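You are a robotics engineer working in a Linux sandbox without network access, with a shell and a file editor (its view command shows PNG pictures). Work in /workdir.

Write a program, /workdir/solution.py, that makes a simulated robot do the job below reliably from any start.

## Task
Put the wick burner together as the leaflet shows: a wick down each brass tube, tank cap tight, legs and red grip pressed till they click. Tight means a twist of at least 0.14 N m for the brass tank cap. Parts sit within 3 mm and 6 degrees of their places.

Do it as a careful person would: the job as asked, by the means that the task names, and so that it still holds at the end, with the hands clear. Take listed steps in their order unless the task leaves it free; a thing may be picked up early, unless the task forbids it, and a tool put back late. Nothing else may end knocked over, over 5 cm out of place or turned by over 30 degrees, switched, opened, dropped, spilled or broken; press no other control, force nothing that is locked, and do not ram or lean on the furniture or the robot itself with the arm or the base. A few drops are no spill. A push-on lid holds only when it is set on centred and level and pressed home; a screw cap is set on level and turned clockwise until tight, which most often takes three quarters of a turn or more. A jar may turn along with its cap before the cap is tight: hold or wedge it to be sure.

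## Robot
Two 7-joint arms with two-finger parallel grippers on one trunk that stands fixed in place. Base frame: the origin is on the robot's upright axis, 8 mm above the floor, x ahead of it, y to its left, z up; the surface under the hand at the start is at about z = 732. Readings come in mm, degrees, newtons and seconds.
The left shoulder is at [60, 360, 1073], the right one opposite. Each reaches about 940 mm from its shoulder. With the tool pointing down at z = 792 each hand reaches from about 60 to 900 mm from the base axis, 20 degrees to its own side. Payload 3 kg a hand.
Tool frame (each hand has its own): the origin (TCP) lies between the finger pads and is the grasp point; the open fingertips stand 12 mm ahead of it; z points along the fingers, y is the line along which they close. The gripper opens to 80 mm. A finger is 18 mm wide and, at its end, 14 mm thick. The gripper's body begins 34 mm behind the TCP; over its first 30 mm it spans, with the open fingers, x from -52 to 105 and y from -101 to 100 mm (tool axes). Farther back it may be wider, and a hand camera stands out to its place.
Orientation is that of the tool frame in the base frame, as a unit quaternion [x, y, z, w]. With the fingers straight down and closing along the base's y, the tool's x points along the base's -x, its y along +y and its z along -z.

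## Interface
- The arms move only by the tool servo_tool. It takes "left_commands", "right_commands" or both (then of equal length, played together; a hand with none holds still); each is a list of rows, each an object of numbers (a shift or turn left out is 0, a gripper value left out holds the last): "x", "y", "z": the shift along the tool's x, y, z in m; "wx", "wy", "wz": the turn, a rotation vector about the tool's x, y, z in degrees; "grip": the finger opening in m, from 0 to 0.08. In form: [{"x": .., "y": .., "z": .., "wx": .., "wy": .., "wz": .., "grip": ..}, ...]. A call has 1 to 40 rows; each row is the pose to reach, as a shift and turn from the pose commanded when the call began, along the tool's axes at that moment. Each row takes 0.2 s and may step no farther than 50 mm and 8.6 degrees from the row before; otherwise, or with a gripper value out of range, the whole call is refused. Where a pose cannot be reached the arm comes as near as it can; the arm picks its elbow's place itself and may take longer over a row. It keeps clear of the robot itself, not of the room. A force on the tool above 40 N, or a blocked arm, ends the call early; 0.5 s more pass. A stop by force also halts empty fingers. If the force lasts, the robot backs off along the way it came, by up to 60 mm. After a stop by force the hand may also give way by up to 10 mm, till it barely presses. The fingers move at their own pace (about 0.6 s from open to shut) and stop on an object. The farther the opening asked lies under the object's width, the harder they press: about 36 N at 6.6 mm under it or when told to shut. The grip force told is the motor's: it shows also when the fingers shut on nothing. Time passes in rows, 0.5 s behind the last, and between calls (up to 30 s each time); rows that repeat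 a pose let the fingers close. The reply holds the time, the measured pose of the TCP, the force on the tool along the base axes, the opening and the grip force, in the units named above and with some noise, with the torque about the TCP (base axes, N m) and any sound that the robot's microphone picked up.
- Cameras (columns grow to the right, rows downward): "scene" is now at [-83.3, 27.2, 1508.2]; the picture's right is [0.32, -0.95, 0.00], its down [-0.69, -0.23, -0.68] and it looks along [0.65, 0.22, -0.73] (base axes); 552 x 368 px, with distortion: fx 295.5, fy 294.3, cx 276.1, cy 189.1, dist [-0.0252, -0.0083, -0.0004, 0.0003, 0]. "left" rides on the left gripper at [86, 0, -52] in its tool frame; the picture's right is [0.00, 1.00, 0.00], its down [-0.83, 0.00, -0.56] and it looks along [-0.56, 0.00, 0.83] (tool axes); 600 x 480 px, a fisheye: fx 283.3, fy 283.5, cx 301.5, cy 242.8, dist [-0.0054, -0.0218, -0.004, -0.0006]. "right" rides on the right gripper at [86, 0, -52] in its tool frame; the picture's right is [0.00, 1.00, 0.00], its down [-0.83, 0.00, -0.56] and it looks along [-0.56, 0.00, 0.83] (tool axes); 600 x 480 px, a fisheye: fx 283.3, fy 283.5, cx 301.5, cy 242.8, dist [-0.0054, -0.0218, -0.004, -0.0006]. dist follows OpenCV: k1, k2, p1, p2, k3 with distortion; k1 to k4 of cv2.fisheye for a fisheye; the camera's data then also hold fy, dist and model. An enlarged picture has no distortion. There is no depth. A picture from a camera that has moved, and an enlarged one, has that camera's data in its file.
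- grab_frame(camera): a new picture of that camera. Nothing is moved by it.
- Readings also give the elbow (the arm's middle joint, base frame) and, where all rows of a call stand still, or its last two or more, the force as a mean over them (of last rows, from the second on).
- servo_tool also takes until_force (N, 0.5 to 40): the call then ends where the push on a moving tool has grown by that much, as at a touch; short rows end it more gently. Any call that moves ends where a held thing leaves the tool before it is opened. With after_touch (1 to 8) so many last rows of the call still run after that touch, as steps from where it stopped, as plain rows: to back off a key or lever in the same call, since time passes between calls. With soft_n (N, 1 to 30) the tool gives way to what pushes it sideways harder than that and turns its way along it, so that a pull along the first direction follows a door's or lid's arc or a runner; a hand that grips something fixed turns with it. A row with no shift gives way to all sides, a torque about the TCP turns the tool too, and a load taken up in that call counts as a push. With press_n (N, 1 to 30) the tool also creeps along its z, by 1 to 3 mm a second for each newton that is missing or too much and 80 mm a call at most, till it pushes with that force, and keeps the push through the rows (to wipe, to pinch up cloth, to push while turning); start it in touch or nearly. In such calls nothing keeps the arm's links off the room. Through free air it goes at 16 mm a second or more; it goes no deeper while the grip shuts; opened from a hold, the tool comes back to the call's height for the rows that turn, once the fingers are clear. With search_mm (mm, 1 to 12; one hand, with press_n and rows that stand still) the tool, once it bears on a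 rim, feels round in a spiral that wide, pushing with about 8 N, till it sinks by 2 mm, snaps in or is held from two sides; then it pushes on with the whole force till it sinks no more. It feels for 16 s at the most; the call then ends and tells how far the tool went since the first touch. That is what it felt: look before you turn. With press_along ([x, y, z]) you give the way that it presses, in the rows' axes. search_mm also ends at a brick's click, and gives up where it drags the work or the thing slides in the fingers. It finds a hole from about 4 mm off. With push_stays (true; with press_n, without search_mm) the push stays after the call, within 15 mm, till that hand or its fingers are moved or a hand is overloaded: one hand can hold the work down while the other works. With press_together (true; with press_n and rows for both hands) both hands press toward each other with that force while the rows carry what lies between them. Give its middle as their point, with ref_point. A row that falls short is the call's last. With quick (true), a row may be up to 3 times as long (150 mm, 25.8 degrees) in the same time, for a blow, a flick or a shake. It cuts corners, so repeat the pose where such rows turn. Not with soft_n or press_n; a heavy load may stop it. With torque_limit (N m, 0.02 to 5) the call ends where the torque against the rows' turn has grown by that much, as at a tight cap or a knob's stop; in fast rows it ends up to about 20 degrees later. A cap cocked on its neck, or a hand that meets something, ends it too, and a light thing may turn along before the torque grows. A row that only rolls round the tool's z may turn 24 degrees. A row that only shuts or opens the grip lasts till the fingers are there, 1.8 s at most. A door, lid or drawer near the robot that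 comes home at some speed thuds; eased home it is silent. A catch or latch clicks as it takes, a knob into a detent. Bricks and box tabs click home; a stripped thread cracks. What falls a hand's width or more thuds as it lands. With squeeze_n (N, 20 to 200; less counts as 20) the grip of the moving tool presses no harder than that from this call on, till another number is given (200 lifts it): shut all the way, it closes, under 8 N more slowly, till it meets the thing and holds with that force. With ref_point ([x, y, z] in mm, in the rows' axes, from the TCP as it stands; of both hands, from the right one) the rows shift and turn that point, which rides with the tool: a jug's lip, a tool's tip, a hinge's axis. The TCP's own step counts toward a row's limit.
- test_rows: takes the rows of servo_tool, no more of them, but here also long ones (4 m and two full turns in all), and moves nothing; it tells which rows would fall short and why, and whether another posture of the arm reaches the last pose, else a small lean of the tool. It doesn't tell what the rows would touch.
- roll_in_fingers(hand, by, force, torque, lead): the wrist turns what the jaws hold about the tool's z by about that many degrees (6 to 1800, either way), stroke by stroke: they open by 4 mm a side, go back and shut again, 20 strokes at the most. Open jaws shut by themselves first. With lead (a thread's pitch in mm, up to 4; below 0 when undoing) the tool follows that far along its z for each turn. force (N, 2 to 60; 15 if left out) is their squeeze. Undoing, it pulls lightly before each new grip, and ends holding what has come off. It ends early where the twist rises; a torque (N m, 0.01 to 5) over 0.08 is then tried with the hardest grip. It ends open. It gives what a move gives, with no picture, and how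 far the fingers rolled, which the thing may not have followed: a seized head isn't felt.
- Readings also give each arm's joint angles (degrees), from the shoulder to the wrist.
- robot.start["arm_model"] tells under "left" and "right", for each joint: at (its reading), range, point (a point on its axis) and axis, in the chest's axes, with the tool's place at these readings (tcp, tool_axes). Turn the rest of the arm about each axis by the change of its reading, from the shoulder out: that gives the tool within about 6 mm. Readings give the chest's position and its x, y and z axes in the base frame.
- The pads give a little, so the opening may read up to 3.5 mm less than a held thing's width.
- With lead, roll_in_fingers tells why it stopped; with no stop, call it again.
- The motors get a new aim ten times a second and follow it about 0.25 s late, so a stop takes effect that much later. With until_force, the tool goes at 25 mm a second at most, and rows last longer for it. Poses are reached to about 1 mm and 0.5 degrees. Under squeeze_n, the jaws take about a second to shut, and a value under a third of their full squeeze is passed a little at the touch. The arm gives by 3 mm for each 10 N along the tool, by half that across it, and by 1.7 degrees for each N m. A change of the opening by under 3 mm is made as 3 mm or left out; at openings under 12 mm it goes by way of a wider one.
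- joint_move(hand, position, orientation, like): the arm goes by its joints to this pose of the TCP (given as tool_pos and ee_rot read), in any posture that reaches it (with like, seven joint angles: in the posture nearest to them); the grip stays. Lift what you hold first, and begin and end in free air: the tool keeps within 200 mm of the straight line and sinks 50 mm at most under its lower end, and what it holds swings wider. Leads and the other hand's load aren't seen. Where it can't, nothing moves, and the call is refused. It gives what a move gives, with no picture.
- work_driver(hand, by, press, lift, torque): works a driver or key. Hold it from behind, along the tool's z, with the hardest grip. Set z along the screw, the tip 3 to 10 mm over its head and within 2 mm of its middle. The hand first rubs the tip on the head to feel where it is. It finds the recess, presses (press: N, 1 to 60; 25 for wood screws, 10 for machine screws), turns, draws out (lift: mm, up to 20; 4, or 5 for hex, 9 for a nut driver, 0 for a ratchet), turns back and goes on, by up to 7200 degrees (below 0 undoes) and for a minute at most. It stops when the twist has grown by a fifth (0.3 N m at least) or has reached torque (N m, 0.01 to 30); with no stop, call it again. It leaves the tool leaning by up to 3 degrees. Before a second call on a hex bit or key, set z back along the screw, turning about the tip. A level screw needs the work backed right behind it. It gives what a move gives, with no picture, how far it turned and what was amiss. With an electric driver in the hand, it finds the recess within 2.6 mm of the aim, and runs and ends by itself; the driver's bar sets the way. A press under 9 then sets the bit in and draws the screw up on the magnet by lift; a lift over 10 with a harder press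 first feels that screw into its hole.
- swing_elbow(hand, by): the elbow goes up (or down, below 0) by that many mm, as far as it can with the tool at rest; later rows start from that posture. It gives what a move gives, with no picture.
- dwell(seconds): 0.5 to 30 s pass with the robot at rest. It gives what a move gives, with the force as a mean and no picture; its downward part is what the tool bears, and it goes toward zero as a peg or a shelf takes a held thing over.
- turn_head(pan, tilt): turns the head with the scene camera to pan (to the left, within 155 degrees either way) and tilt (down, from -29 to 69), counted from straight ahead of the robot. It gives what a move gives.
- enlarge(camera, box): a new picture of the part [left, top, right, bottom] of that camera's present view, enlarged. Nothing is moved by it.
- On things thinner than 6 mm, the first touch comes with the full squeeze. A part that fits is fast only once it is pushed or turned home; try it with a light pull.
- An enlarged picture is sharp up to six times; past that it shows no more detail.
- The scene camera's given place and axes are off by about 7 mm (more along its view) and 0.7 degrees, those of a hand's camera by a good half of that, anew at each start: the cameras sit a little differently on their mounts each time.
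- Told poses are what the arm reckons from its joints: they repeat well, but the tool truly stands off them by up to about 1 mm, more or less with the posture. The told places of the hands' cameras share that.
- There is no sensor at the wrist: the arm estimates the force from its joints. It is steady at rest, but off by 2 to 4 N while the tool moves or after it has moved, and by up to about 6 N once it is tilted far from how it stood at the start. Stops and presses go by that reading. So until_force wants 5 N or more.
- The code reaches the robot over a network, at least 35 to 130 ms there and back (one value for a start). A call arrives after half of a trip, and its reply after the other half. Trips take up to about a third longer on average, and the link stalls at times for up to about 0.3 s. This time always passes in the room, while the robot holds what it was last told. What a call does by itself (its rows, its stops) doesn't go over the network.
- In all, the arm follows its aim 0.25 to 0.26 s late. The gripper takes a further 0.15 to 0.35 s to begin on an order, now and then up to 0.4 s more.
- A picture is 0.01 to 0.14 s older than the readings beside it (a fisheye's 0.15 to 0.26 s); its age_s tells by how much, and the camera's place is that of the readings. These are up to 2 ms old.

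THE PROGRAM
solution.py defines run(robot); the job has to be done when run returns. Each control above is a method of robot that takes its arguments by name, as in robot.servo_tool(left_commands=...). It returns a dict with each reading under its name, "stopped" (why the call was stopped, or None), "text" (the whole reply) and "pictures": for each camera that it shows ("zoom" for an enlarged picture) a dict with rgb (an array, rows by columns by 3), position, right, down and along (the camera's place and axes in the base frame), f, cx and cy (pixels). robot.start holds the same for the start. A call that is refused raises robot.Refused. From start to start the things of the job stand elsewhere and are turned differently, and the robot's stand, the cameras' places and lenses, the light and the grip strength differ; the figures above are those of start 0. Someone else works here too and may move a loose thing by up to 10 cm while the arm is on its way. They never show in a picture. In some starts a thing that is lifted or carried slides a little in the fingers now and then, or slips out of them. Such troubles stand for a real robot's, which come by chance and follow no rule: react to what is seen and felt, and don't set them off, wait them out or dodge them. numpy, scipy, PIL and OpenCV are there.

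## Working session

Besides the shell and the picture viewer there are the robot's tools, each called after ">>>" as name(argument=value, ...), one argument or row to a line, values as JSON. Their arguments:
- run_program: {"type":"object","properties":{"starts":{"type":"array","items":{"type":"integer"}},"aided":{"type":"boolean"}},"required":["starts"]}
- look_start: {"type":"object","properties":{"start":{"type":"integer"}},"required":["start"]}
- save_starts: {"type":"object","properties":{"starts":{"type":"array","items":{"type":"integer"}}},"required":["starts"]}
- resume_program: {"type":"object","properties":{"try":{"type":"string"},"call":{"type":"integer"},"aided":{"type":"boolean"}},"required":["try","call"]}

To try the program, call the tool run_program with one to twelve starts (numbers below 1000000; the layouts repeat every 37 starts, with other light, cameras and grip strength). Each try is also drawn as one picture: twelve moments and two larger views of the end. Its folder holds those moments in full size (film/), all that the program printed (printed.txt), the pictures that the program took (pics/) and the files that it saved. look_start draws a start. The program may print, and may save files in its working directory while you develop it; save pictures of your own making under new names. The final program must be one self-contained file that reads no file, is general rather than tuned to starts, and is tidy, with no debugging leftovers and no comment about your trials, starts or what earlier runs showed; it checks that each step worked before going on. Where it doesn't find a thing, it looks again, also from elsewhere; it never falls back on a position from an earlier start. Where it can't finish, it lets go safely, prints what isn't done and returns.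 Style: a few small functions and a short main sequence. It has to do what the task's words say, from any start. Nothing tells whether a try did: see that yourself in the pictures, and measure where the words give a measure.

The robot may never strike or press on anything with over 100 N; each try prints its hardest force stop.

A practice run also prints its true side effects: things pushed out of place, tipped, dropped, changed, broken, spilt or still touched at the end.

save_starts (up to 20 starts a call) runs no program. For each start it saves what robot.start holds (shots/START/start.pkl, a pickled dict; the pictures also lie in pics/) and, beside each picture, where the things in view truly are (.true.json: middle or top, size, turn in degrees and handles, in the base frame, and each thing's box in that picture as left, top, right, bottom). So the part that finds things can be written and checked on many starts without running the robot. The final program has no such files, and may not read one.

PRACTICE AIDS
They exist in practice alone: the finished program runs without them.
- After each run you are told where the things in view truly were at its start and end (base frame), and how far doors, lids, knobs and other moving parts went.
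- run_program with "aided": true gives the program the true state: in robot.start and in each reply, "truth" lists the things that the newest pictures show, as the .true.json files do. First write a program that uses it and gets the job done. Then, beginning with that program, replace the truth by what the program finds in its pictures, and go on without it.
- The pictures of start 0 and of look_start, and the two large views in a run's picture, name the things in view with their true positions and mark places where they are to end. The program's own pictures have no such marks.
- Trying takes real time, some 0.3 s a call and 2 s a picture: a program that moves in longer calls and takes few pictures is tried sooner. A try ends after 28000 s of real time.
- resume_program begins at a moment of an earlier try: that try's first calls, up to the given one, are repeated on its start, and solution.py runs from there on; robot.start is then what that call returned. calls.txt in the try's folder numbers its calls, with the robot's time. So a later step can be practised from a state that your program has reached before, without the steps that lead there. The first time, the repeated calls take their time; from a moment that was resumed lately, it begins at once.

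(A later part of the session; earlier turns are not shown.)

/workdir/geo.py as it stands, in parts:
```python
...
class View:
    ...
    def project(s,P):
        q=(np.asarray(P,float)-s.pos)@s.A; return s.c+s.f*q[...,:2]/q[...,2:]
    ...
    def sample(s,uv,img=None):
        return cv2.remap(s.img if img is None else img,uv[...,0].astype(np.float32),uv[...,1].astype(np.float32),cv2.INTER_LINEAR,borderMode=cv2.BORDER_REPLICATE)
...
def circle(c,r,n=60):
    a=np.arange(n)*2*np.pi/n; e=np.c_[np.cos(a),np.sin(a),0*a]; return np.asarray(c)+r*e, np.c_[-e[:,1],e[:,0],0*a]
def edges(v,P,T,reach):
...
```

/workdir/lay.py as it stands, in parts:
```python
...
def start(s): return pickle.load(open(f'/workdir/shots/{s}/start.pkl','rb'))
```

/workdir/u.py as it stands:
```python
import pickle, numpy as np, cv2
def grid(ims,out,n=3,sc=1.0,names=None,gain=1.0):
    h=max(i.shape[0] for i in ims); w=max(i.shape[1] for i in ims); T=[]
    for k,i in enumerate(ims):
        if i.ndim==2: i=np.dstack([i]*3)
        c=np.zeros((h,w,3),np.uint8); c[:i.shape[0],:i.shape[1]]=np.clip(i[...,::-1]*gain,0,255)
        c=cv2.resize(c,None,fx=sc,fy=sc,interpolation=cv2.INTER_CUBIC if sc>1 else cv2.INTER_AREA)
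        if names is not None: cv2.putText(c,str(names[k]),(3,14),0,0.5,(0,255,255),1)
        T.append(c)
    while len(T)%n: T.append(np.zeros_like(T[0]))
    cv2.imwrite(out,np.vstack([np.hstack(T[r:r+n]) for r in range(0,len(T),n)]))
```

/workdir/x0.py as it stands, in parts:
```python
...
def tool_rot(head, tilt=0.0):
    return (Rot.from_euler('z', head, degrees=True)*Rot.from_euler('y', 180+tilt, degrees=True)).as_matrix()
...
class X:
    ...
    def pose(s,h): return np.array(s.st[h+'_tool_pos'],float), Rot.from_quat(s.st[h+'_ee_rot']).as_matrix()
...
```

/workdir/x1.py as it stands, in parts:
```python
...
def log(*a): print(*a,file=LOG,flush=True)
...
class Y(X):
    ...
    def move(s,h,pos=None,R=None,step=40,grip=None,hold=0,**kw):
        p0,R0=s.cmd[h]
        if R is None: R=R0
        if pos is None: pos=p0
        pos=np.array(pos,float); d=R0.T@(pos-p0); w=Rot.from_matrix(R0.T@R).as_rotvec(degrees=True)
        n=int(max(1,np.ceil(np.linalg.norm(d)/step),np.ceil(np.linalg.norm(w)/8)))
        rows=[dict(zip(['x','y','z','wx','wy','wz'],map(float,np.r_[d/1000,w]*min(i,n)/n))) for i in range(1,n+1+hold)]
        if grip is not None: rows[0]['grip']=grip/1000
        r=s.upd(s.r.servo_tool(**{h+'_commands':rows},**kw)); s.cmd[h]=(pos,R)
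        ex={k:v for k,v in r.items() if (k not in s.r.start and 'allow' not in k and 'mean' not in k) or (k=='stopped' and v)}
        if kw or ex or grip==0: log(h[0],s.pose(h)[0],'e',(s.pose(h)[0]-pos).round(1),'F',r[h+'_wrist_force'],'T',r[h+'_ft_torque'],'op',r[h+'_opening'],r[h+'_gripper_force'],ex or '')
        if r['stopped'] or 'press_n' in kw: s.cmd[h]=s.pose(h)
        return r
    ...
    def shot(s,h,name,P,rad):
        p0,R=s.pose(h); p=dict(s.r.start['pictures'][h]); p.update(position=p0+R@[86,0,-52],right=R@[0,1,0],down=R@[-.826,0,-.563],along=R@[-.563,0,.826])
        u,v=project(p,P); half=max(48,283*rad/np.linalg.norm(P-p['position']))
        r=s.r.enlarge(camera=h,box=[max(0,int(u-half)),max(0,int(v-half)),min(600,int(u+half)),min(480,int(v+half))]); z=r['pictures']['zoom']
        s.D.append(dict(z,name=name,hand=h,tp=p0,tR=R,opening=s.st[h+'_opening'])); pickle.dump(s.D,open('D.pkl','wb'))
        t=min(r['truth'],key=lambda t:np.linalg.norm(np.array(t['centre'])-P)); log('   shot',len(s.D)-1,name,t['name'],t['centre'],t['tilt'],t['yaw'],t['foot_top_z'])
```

View /workdir/v/a.png

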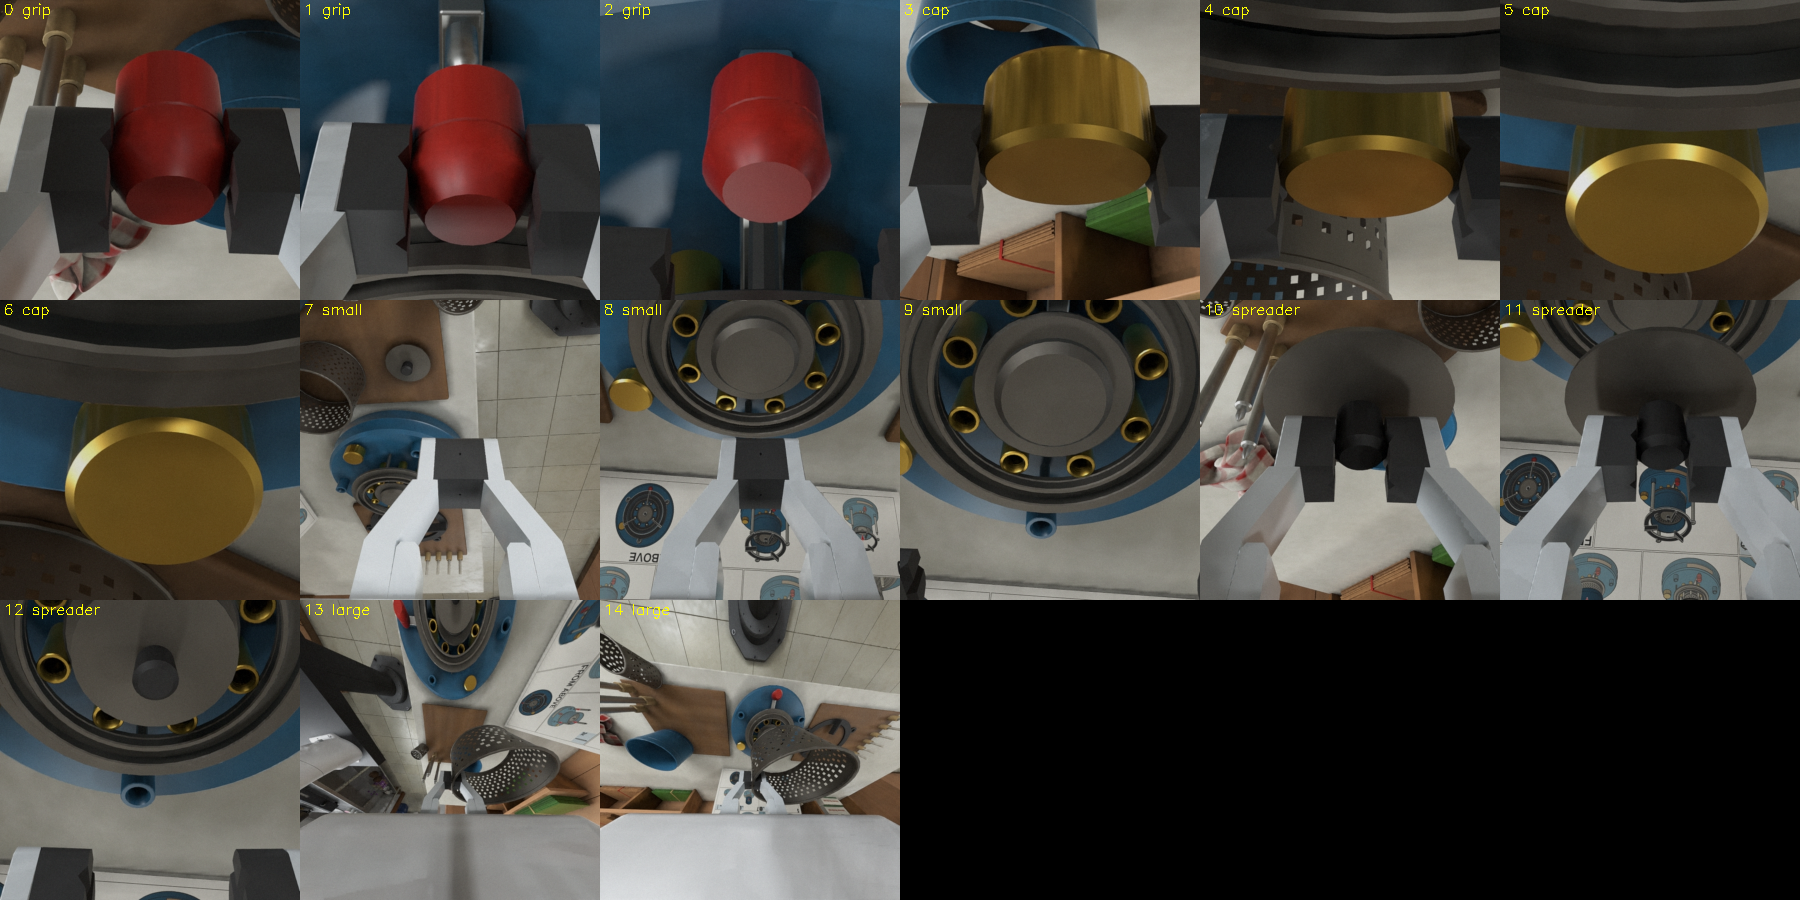

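```bash
cd /workdir
cat > g10.py <<'E'
from geo import *
import sys
np.set_printoptions(suppress=True,precision=2,linewidth=150)
D=pickle.load(open(sys.argv[1]+'/D.pkl','rb')); M=pickle.load(open('M2.pkl','rb')); ims=[]
for i in eval(sys.argv[2]):
    v=View(D[i],M['right']); c0=np.array([690.5,-96.5,815])
    gx=cv2.Sobel(v.img,-1,1,0)/8; gy=cv2.Sobel(v.img,-1,0,1)/8; G=cv2.GaussianBlur(np.sqrt(np.minimum(np.sqrt((gx**2+gy**2).sum(2)),9)),(0,0),2)
    P,T=circle(c0,14,60); g=np.mgrid[-3:3.1:.3,-3:3.1:.3,-12:12.1:.3].reshape(3,-1).T
    c=c0+g[np.concatenate([v.sample(v.project(P[None]+k[:,None]),G).mean(1) for k in np.array_split(g,4)]).argmax()]
    for reach in (8,5,4):
        e,n,w=edges(v,*circle(c,14),reach); c=least_squares(lambda c:((v.project(circle(c,14)[0])-e)*n).sum(1)*w,c,loss='soft_l1',f_scale=.5).x
    print(i,c)
E
python3 g10.py runs/008_start7 5,6
```

```text
5 [689.29 -96.79 815.38]
6 [689.79 -98.52 811.7 ]
```

```bash
cd /workdir; grep -n enlarge runs/008_start7/calls.txt | sed -n 6,7p; python3 - <<'E'
s=open('/workdir/x1.py').read()
a=s.index("        ex={k:v"); b=s.index("        if kw or ex")
s=s[:a]+"""        ex={k:str(v)[:150] for k,v in r.items() if (k not in s.r.start and 'allow' not in k and 'mean' not in k and 'stop' not in k and k!='truth') or (k=='stopped' and v)}
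"""+s[b:]
s=s.replace("        rows=[dict","        n=min(n,40-hold)\n        rows=[dict")
s=s.replace("p=dict(s.r.start['pictures'][h])","p=dict(f=283.3,fy=283.5,cx=301.5,cy=242.8,model='fisheye',dist=[-0.0054,-0.0218,-0.004,-0.0006])")
open('/workdir/x1.py','w').write(s)
E
cat x0.py x1.py > solution.py; cat >> solution.py <<'E'
def run(robot):
    x=Y(robot); h='right'; Z=np.array([0,0,1.]); yaw=-93.6
    p=np.array([689.8,-98.2,813.])
    x.move(h,None,tool_rot(yaw+30+32)); x.move(h,p,step=4,until_force=8)
    n=0
    for k in range(12):
        x.move(h,grip=0,squeeze_n=40,hold=2); 
        r=x.move(h,None,tool_rot(yaw+30-32),torque_limit=.25,hold=2)
        if r['stopped']:
            log(r['text']); log(Rot.from_matrix(x.pose(h)[1]@tool_rot(yaw+62).T).as_rotvec(degrees=True))
            for j in range(8):
                r=x.move(h,None,Rot.from_euler('z',-1.5,degrees=True).as_matrix()@x.cmd[h][1],torque_limit=1,hold=3)
            break
        x.move(h,grip=37); x.move(h,p,tool_rot(yaw+30+32))
    x.move(h,grip=37,squeeze_n=40)
    x.move(h,p+40*Z); x.move(h,None,tool_rot(yaw+30));  x.shot(h,'cap',p-12*Z,25)
E
```

```text
30:30 43.6 s enlarge
91:91 127.1 s enlarge
```

```bash
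cd /workdir && ls && cat solution.py
```

```text
M.pkl
M2.pkl
cs.pkl
g1.py
g10.py
g2.py
g3.py
g4.py
g5.py
g6.py
g7.py
g8.py
g9.py
geo.py
lay.py
mont.py
pics
runs
shots
show.py
solution.py
start0
u.py
v
x0.py
x1.py
import numpy as np, cv2, pickle
from scipy.spatial.transform import Rotation as Rot
def tool_rot(head, tilt=0.0):
    return (Rot.from_euler('z', head, degrees=True)*Rot.from_euler('y', 180+tilt, degrees=True)).as_matrix()
def project(p, P):
    d=(np.asarray(P,float)-p['position'])@np.array([p['right'],p['down'],p['along']]).T
    x,y=d[...,0]/d[...,2],d[...,1]/d[...,2]
    if p.get('model')=='fisheye':
        r=np.hypot(d[...,0],d[...,1])+1e-9; t=np.arctan2(r,d[...,2]); k=p['dist']
        s=t*(1+k[0]*t**2+k[1]*t**4+k[2]*t**6+k[3]*t**8)/r; x,y=d[...,0]*s,d[...,1]*s
    elif p.get('model')=='radial':
        k=p['dist']; r2=x*x+y*y; s=1+k[0]*r2+k[1]*r2*r2; x,y=x*s,y*s
    return np.stack([p['cx']+p['f']*x,p['cy']+p.get('fy',p['f'])*y],-1)
class X:
    def __init__(s,robot): s.r=robot; s.st=dict(robot.start)
    def upd(s,r): s.st.update(r); return r
    def pose(s,h): return np.array(s.st[h+'_tool_pos'],float), Rot.from_quat(s.st[h+'_ee_rot']).as_matrix()
    def move(s,h,pos,R=None,step=40,grip=None,hold=0,**kw):
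        p0,R0=s.pose(h)
        if R is None: R=R0
        d=R0.T@(np.array(pos,float)-p0); w=Rot.from_matrix(R0.T@R).as_rotvec(degrees=True)
        n=int(max(1,np.ceil(np.linalg.norm(d)/step),np.ceil(np.linalg.norm(w)/8)))
        rows=[dict(zip(['x','y','z','wx','wy','wz'],map(float,np.r_[d/1000,w]*min(i,n)/n))) for i in range(1,n+1+hold)]
        if grip is not None: rows[0]['grip']=grip/1000
        r=s.upd(s.r.servo_tool(**{h+'_commands':rows},**kw))
        print('move',h,np.round(pos,1),'->',r[h+'_tool_pos'],'rot err',np.round(Rot.from_matrix(s.pose(h)[1]@R.T).as_rotvec(degrees=True),2),r[h+'_wrist_force'],r[h+'_opening'],r['stopped'],list(r['pictures']),r['time'],r[h+'_joint angles'])
        return r
    def look(s,h,target,dist,head,tilt):
        R=tool_rot(head,tilt); cam=np.array(target)-dist*R@np.array([-.563,0,.826])
        return s.move(h,cam-R@np.array([86,0,-52.]),R)
    def frame(s,h): return s.r.grab_frame(camera=h)['pictures'][h]
    def zoom(s,h,p,P,half):
        u,v=project(p,P); return s.r.enlarge(camera=h,box=[int(u-half*1.25),int(v-half),int(u+half*1.25),int(v+half)])['pictures']['zoom']
LOG=open('log.txt','w')
def log(*a): print(*a,file=LOG,flush=True)
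np.set_printoptions(suppress=True,precision=2,linewidth=200)
class Y(X):
    def __init__(s,robot):
        super().__init__(robot); s.cmd={h:s.pose(h) for h in('left','right')}; s.D=[]
    def move(s,h,pos=None,R=None,step=40,grip=None,hold=0,**kw):
        p0,R0=s.cmd[h]
        if R is None: R=R0
        if pos is None: pos=p0
        pos=np.array(pos,float); d=R0.T@(pos-p0); w=Rot.from_matrix(R0.T@R).as_rotvec(degrees=True)
        n=int(max(1,np.ceil(np.linalg.norm(d)/step),np.ceil(np.linalg.norm(w)/8)))
        n=min(n,40-hold)
        rows=[dict(zip(['x','y','z','wx','wy','wz'],map(float,np.r_[d/1000,w]*min(i,n)/n))) for i in range(1,n+1+hold)]
        if grip is not None: rows[0]['grip']=grip/1000
        r=s.upd(s.r.servo_tool(**{h+'_commands':rows},**kw)); s.cmd[h]=(pos,R)
        ex={k:str(v)[:150] for k,v in r.items() if (k not in s.r.start and 'allow' not in k and 'mean' not in k and 'stop' not in k and k!='truth') or (k=='stopped' and v)}
        if kw or ex or grip==0: log(h[0],s.pose(h)[0],'e',(s.pose(h)[0]-pos).round(1),'F',r[h+'_wrist_force'],'T',r[h+'_ft_torque'],'op',r[h+'_opening'],r[h+'_gripper_force'],ex or '')
        if r['stopped'] or 'press_n' in kw: s.cmd[h]=s.pose(h)
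        return r
    def fine(s,h,pos,R):
        s.move(h,pos,R)
        for i in range(2):
            e=np.array(pos)-s.pose(h)[0]
            if np.linalg.norm(e)>.4: s.move(h,s.cmd[h][0]+e)
        s.cmd[h]=(np.array(pos,float),R)
    def shot(s,h,name,P,rad):
        p0,R=s.pose(h); p=dict(f=283.3,fy=283.5,cx=301.5,cy=242.8,model='fisheye',dist=[-0.0054,-0.0218,-0.004,-0.0006]); p.update(position=p0+R@[86,0,-52],right=R@[0,1,0],down=R@[-.826,0,-.563],along=R@[-.563,0,.826])
        u,v=project(p,P); half=max(48,283*rad/np.linalg.norm(P-p['position']))
        r=s.r.enlarge(camera=h,box=[max(0,int(u-half)),max(0,int(v-half)),min(600,int(u+half)),min(480,int(v+half))]); z=r['pictures']['zoom']
        s.D.append(dict(z,name=name,hand=h,tp=p0,tR=R,opening=s.st[h+'_opening'])); pickle.dump(s.D,open('D.pkl','wb'))
        t=min(r['truth'],key=lambda t:np.linalg.norm(np.array(t['centre'])-P)); log('   shot',len(s.D)-1,name,t['name'],t['centre'],t['tilt'],t['yaw'],t['foot_top_z'])
def run(robot):
    x=Y(robot); h='right'; Z=np.array([0,0,1.]); yaw=-93.6
    p=np.array([689.8,-98.2,813.])
    x.move(h,None,tool_rot(yaw+30+32)); x.move(h,p,step=4,until_force=8)
    n=0
    for k in range(12):
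        x.move(h,grip=0,squeeze_n=40,hold=2); 
        r=x.move(h,None,tool_rot(yaw+30-32),torque_limit=.25,hold=2)
        if r['stopped']:
            log(r['text']); log(Rot.from_matrix(x.pose(h)[1]@tool_rot(yaw+62).T).as_rotvec(degrees=True))
            for j in range(8):
                r=x.move(h,None,Rot.from_euler('z',-1.5,degrees=True).as_matrix()@x.cmd[h][1],torque_limit=1,hold=3)
            break
        x.move(h,grip=37); x.move(h,p,tool_rot(yaw+30+32))
    x.move(h,grip=37,squeeze_n=40)
    x.move(h,p+40*Z); x.move(h,None,tool_rot(yaw+30));  x.shot(h,'cap',p-12*Z,25)
```

```bash
cd /workdir && cat geo.py && cat g7.py && cat g10.py && cat lay.py u.py show.py && ls runs
```

```text
import pickle, numpy as np, cv2
from scipy.spatial.transform import Rotation as Rot
from scipy.optimize import least_squares
from u import grid
class View:
    def __init__(s,d,m=np.zeros(6)):
        s.d=d; s.rgb=d['rgb']; s.img=cv2.GaussianBlur(np.sqrt(d['rgb'].astype(np.float32)+4)*16,(0,0),1.0); s.f=d['f']; s.c=np.array([d['cx'],d['cy']]); s.mount(m)
    def mount(s,m):
        d=s.d; A=np.array([d['right'],d['down'],d['along']]).T; A=Rot.from_matrix(A).as_matrix()
        s.pos=d['position']+A@m[:3]; s.A=A@Rot.from_rotvec(m[3:6],degrees=True).as_matrix(); return s
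    def project(s,P):
        q=(np.asarray(P,float)-s.pos)@s.A; return s.c+s.f*q[...,:2]/q[...,2:]
    def ray(s,uv):
        uv=np.asarray(uv,float); q=np.concatenate([(uv-s.c)/s.f,np.ones(uv.shape[:-1]+(1,))],-1); return q@s.A.T
    def plane(s,uv,z):
        r=s.ray(uv); return s.pos+r*(z-s.pos[2])/r[...,2:]
    def sample(s,uv,img=None):
        return cv2.remap(s.img if img is None else img,uv[...,0].astype(np.float32),uv[...,1].astype(np.float32),cv2.INTER_LINEAR,borderMode=cv2.BORDER_REPLICATE)
def tri(vs,uvs):
    A=np.zeros((3,3));b=np.zeros(3)
    for v,uv in zip(vs,uvs):
        r=v.ray(uv); r/=np.linalg.norm(r); M=np.eye(3)-np.outer(r,r); A+=M; b+=M@v.pos
    P=np.linalg.solve(A,b); return P,[np.round(v.project(P)-uv,1) for v,uv in zip(vs,uvs)]
def circle(c,r,n=60):
    a=np.arange(n)*2*np.pi/n; e=np.c_[np.cos(a),np.sin(a),0*a]; return np.asarray(c)+r*e, np.c_[-e[:,1],e[:,0],0*a]
def edges(v,P,T,reach):
    uv=v.project(P); t=v.project(P+0.1*T)-uv; t/=np.linalg.norm(t,axis=1)[:,None]+1e-9; n=np.c_[t[:,1],-t[:,0]]
    s=np.arange(-reach-1,reach+1.01,0.5); pr=v.sample(uv[:,None]+s[None,:,None]*n[:,None])
    g=np.linalg.norm(pr[:,2:]-pr[:,:-2],axis=2); s=s[1:-1]
    pk=(g[:,1:-1]>=g[:,2:])&(g[:,1:-1]>g[:,:-2]); sc=pk*g[:,1:-1]*np.exp(-0.5*(s[1:-1]/(0.7*reach))**2)
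    k=sc.argmax(1)+1; i=np.arange(len(P)); a,b,c=g[i,k-1],g[i,k],g[i,k+1]
    off=s[k]+0.25*(a-c)/np.minimum(a-2*b+c,-1e-6)
    ok=(sc.max(1)>0)&(b>2.5)&(uv>3).all(1)&(uv<np.array(v.rgb.shape[1::-1])-3).all(1)
    return uv+n*np.where(ok,off,0)[:,None],n,ok*np.minimum(b/10,1)
def draw(v,P,col=(0,255,0),im=None,sc=1):
    im=cv2.resize(v.rgb,None,fx=sc,fy=sc,interpolation=cv2.INTER_CUBIC) if im is None else im
    for u in (v.project(P)+.5)*sc-.5:
        x,y=int(round(u[0])),int(round(u[1]))
        if 0<=x<im.shape[1] and 0<=y<im.shape[0]: im[y,x]=col
    return im
def yellow(rgb):
    f=rgb.astype(np.float32); return np.clip(np.minimum(f[...,0],f[...,1]*1.2)-f[...,2]-12,0,40)
def seg(a,b,n=8):
    a,b=np.array(a,float),np.array(b,float); return np.linspace(a,b,n),np.tile((b-a)/np.linalg.norm(b-a),(n,1))
def toolview(d):
    return View(dict(d,position=np.array([86,0,-52.]),right=[0,1,0],down=[-.8264,0,-.5631],along=[-.5631,0,.8264]))
def vote(vs,poses,rs,zs,n=90):
    out=np.zeros((len(zs),len(rs)))
    a=np.arange(n)*2*np.pi/n; e=np.c_[np.cos(a),np.sin(a),0*a]; T=np.c_[-e[:,1],e[:,0],0*a]
    for v,c in zip(vs,poses):
        gx=cv2.Sobel(v.img,-1,1,0)/8; gy=cv2.Sobel(v.img,-1,0,1)/8
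        for i,z in enumerate(zs):
            P=c+[0,0,z]+rs[:,None,None]*e; uv=v.project(P); t=v.project(P+.1*T)-uv; t/=np.linalg.norm(t,axis=2,keepdims=True)
            g=np.linalg.norm(v.sample(uv,gx)*t[...,1:]-v.sample(uv,gy)*t[...,:1],axis=2); h=np.linalg.norm(v.sample(uv,gx)*t[...,:1]+v.sample(uv,gy)*t[...,1:],axis=2)
            out[i]+=(np.sqrt(np.clip(g-2*h,0,16))*((uv>0)&(uv<599)).all(2)).mean(1)
    return out/len(vs)
def peaks(o,rs,zs,n=20):
    m=(o==cv2.dilate(o,np.ones((9,5))))&(o>0); L=sorted(((o[i,j],rs[j],zs[i]) for i,j in zip(*np.nonzero(m))),reverse=True)[:n]
    return '; '.join('r%.1f z%.1f (%.2f)'%(r,z,s) for s,r,z in sorted(L,key=lambda t:t[1]))
from geo import *
np.set_printoptions(suppress=True,precision=2,linewidth=150)
D=pickle.load(open('runs/005_start7/D.pkl','rb')); M=pickle.load(open('M.pkl','rb'))
def pad(q,o):
    w,t,zb,zt,t3=q
    S=[seg([w,t,-4],[w,t,5]),seg([w,1,zb],[w,7,zb]),seg([-w,1,zb],[-w,7,zb]),seg([6,1,zt],[6,8,zt]),seg([-w,0,-5],[-w,0,0]),seg([-8,0,zb],[-3,0,zb]),seg([8,0,zb],[3,0,zb]),seg([w,t3,-4],[w,t3,5])]
    P=np.vstack([s[0] for s in S])+[0,o/2,0];T=np.vstack([s[1] for s in S])
    return np.vstack([P,P*[1,-1,1]]),np.vstack([T,T*[1,-1,1]])
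for hand in ['right','left']:
    F=[toolview(d) for d in D if d['name'].startswith('fing') and d['opening']>5 and d['hand']==hand]
    q=np.r_[M[hand],8.8,9.45,-5.75,11.56,14.3]
    for reach in (12,8,6,4,3,3):
        E=[edges(v.mount(q),*pad(q[6:],v.d['opening']),reach*v.f/1000+1) for v in F]
        res=lambda q:np.concatenate([((v.mount(q).project(pad(q[6:],v.d['opening'])[0])-e)*n).sum(1)*w for v,(e,n,w) in zip(F,E)]+[[(q[8]+5.75)*100]])
        r=least_squares(res,q,loss='soft_l1',f_scale=.5); q=r.x
    print(q,np.std(r.fun)); M[hand]=q[:6]
    for v,(e,n,w) in zip(F,E):
        x=(((v.project(pad(q[6:],v.d['opening'])[0])-e)*n).sum(1)*w).reshape(16,8).sum(1)/(w.reshape(16,8).sum(1)+1e-9); print(v.d['opening'],round(v.f),x.round(1))
pickle.dump(M,open('M2.pkl','wb'))
V=[View(d,M[d['hand']]) for d in D if d['name'] in('tubes','tank')]
rs=np.arange(15,125,.25); zs=np.arange(0,95,.25)
o=vote(V,[np.array([645.5,-5.5,745])]*len(V),rs,zs); print(peaks(o,rs,zs,24))
cv2.imwrite('v/a.png',cv2.resize((o[::-1]/o.max())**1.5*255,None,fx=3,fy=2))
from geo import *
import sys
np.set_printoptions(suppress=True,precision=2,linewidth=150)
D=pickle.load(open(sys.argv[1]+'/D.pkl','rb')); M=pickle.load(open('M2.pkl','rb')); ims=[]
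for i in eval(sys.argv[2]):
    v=View(D[i],M['right']); c0=np.array([690.5,-96.5,815])
    gx=cv2.Sobel(v.img,-1,1,0)/8; gy=cv2.Sobel(v.img,-1,0,1)/8; G=cv2.GaussianBlur(np.sqrt(np.minimum(np.sqrt((gx**2+gy**2).sum(2)),9)),(0,0),2)
    P,T=circle(c0,14,60); g=np.mgrid[-3:3.1:.3,-3:3.1:.3,-12:12.1:.3].reshape(3,-1).T
    c=c0+g[np.concatenate([v.sample(v.project(P[None]+k[:,None]),G).mean(1) for k in np.array_split(g,4)]).argmax()]
    for reach in (8,5,4):
        e,n,w=edges(v,*circle(c,14),reach); c=least_squares(lambda c:((v.project(circle(c,14)[0])-e)*n).sum(1)*w,c,loss='soft_l1',f_scale=.5).x
    print(i,c)
import json,pickle,numpy as np
def things(s):
    T={}
    for c in ['scene','left','right']:
        for t in json.load(open(f'/workdir/shots/{s}/pics/000_{c}.true.json'))['things']:
            T[(t['name'],tuple(t['centre']))]=t
    return list(T.values())
def start(s): return pickle.load(open(f'/workdir/shots/{s}/start.pkl','rb'))
import pickle, numpy as np, cv2
def grid(ims,out,n=3,sc=1.0,names=None,gain=1.0):
    h=max(i.shape[0] for i in ims); w=max(i.shape[1] for i in ims); T=[]
    for k,i in enumerate(ims):
        if i.ndim==2: i=np.dstack([i]*3)
        c=np.zeros((h,w,3),np.uint8); c[:i.shape[0],:i.shape[1]]=np.clip(i[...,::-1]*gain,0,255)
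        c=cv2.resize(c,None,fx=sc,fy=sc,interpolation=cv2.INTER_CUBIC if sc>1 else cv2.INTER_AREA)
        if names is not None: cv2.putText(c,str(names[k]),(3,14),0,0.5,(0,255,255),1)
        T.append(c)
    while len(T)%n: T.append(np.zeros_like(T[0]))
    cv2.imwrite(out,np.vstack([np.hstack(T[r:r+n]) for r in range(0,len(T),n)]))
import sys
from u import *
D=pickle.load(open(sys.argv[1]+'/D.pkl','rb')); I=eval(sys.argv[4]) if len(sys.argv)>4 else range(len(D))
grid([D[i]['rgb'] for i in I],'/workdir/v/a.png',int(sys.argv[2]),float(sys.argv[3]),[f"{i} {D[i]['name']}" for i in I])
003_start0
004_start7
005_start7
006_start7
007_start7
008_start7
```

>>> resume_program(
  try="008_start7",
  call=91,
  aided=true,
)

```text
start 7: the program ran to its end; ended at 156 s after 20 calls; force stops 0; side effects: none; picture: runs/009_start7/film.png
truly, at the start (base frame, mm): wick burner tank middle [645.0, -5.0, 789.0], turned -93.0 degrees; cotton wick middle [602.0, 432.0, 780.0], turned -5.0 degrees; cotton wick middle [632.0, 430.0, 780.0], turned -5.0 degrees; cotton wick middle [662.0, 427.0, 780.0], turned -5.0 degrees; cotton wick middle [692.0, 424.0, 780.0], turned -5.0 degrees; cotton wick middle [722.0, 422.0, 780.0], turned -5.0 degrees; cotton wick middle [752.0, 419.0, 780.0], turned -5.0 degrees; cotton wick middle [782.0, 417.0, 780.0], turned -5.0 degrees; cotton wick middle [812.0, 414.0, 780.0], turned -5.0 degrees; small pierced sleeve middle [493.0, -337.0, 783.0], turned -112.0 degrees; large pierced sleeve middle [701.0, -221.0, 787.0], turned 175.0 degrees; burner jacket middle [715.0, -386.0, 799.0], turned 8.0 degrees; flame spreader middle [575.0, -225.0, 768.0], turned 175.0 degrees; pan ring middle [708.0, 243.0, 767.0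], turned -89.0 degrees; burner leg middle [529.0, -411.0, 832.0], turned 175.0 degrees; burner leg middle [578.0, -416.0, 832.0], turned 175.0 degrees
truly, at the end (base frame, mm): wick burner tank middle [646.0, -7.0, 789.0], turned -94.0 degrees; cotton wick middle [602.0, 432.0, 780.0], turned -5.0 degrees; cotton wick middle [632.0, 430.0, 780.0], turned -5.0 degrees; cotton wick middle [662.0, 427.0, 780.0], turned -5.0 degrees; cotton wick middle [692.0, 424.0, 780.0], turned -5.0 degrees; cotton wick middle [722.0, 422.0, 780.0], turned -5.0 degrees; cotton wick middle [752.0, 419.0, 780.0], turned -5.0 degrees; cotton wick middle [782.0, 417.0, 780.0], turned -5.0 degrees; cotton wick middle [812.0, 414.0, 780.0], turned -5.0 degrees; small pierced sleeve middle [493.0, -337.0, 783.0], turned -112.0 degrees; large pierced sleeve middle [701.0, -221.0, 787.0], turned 175.0 degrees; burner jacket middle [715.0, -386.0, 799.0], turned 8.0 degrees; flame spreader middle [575.0, -225.0, 768.0], turned 171.0 degrees; pan ring middle [708.0, 243.0, 767.0], turned -89.0 degrees; burner leg middle [529.0, -411.0, 832.0], turned 175.0 degrees; burner leg middle [578.0, -416.0, 832.0], turned 175.0 degrees
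```

```bash
cd /workdir && cat runs/009_start7/log.txt | cut -c1-420; python3 g10.py runs/009_start7 0,
```

```text
r [690.4 -97.5 813.4] e [0.6 0.7 0.4] F [-2.7, -0.7, -0.1] T [0.21, -0.3, 0.01] op 36.5 0.0 
r [690.5 -97.4 813.5] e [0.7 0.8 0.5] F [-1.8, -0.3, -0.1] T [0.18, -0.25, 0.0] op 29.8 27.0 
r [690.4 -98.  813.1] e [0.6 0.2 0.1] F [-2.0, 0.4, -1.0] T [0.02, -0.14, -0.07] op 29.4 27.3 
r [690.1 -97.1 813.5] e [0.3 1.1 0.5] F [-1.7, 2.7, 0.5] T [-0.04, -0.09, -0.24] op 29.8 26.5 
r [690.1 -97.  813.3] e [0.3 1.2 0.3] F [-1.0, 0.8, 1.9] T [-0.06, -0.03, -0.1] op 29.8 26.6 {'stopped': 'stopped in row 5 (right hand): the torque grew by the amount asked; the commanded pose is now the measured one'}
time: 142.6
left_tool_pos: [449.8, 450.4, 1090.0]
left_ee_rot: [0.0, 1.0, 0.0, 0.0]
left_wrist_force: [1.4, 1.8, 1.1]
left_ft_torque: [-0.37, -0.1, -0.02]
left_opening: 80.0
left_gripper_force: 0.0
left_joint angles: [-3.8, -27.1, -8.3, 142.9, -4.2, 64.1, -9.4]
left_elbow: [-11.9, 367.0, 1392.1]
right_tool_pos: [690.1, -97.0, 813.3]
right_ee_rot: [0.464, 0.886, -0.003, 0.001]
right_wrist_force: [-1.0, 0.8, 1.9]
right_ft_torque: [-0.06, -0.03, -0.1]
right_opening: 29.8
right_gripper_force: 26.6
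right_joint angles: [25.6, 43.0, -3.3, 94.6, 3.1, 42.7, 76.2]
right_elbow: [310.9, -245.1, 1247.9]
right joints allow a turn about the tool's z of: [70.0, -320.0]
chest position: [-0.1, 0.4, 1073.0]
chest axes: [[1.0, 0.0, 0.0001], [0.0, 1.0, -0.0003], [-0.0001, 0.0003, 1.0]]
head pan, tilt: [-0.4, 47.3]
stopped in row 5 (right hand): the torque grew by the amount asked; the commanded pose is now the measured one
[ -0.36  -0.02 -23.68]
r [690.2 -97.  813.3] e [0.1 0.  0. ] F [-1.9, -0.6, 1.8] T [0.05, -0.11, -0.15] op 29.8 27.3 
r [690.2 -97.  813.3] e [0.1 0.  0. ] F [-2.7, 0.9, 0.5] T [-0.16, -0.26, 0.0] op 29.8 26.9 
r [690.2 -97.  813.2] e [ 0.1  0.  -0.1] F [-1.3, -0.4, 0.7] T [0.0, -0.13, -0.02] op 29.8 27.5 
r [690.2 -97.  813.2] e [ 0.1  0.  -0.1] F [-2.6, -1.0, 1.0] T [-0.02, -0.31, -0.02] op 29.8 26.6 
r [690.2 -97.  813.2] e [ 0.1  0.  -0.1] F [-1.1, 0.4, 1.1] T [-0.2, -0.22, -0.13] op 29.8 26.6 
r [690.2 -97.  813.2] e [ 0.1  0.  -0.1] F [-2.3, -0.3, 1.0] T [-0.09, -0.36, -0.16] op 29.8 26.9 
r [690.2 -97.  813.2] e [ 0.1  0.  -0.1] F [-1.5, 0.1, -0.3] T [-0.09, -0.28, -0.09] op 29.8 26.8 
r [690.2 -97.  813.2] e [ 0.1  0.  -0.1] F [-1.4, -1.5, 0.6] T [0.1, -0.2, -0.03] op 29.8 27.5 
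r [690.2 -97.  813.2] e [ 0.1  0.  -0.1] F [-1.3, -1.5, 0.5] T [0.11, -0.18, -0.05] op 36.8 0.1 
   shot 0 cap wick burner tank [646.0, -7.0, 789.0] 0 -94.0 [745.0, 833.0]
0 [689.88 -97.19 813.39]
```

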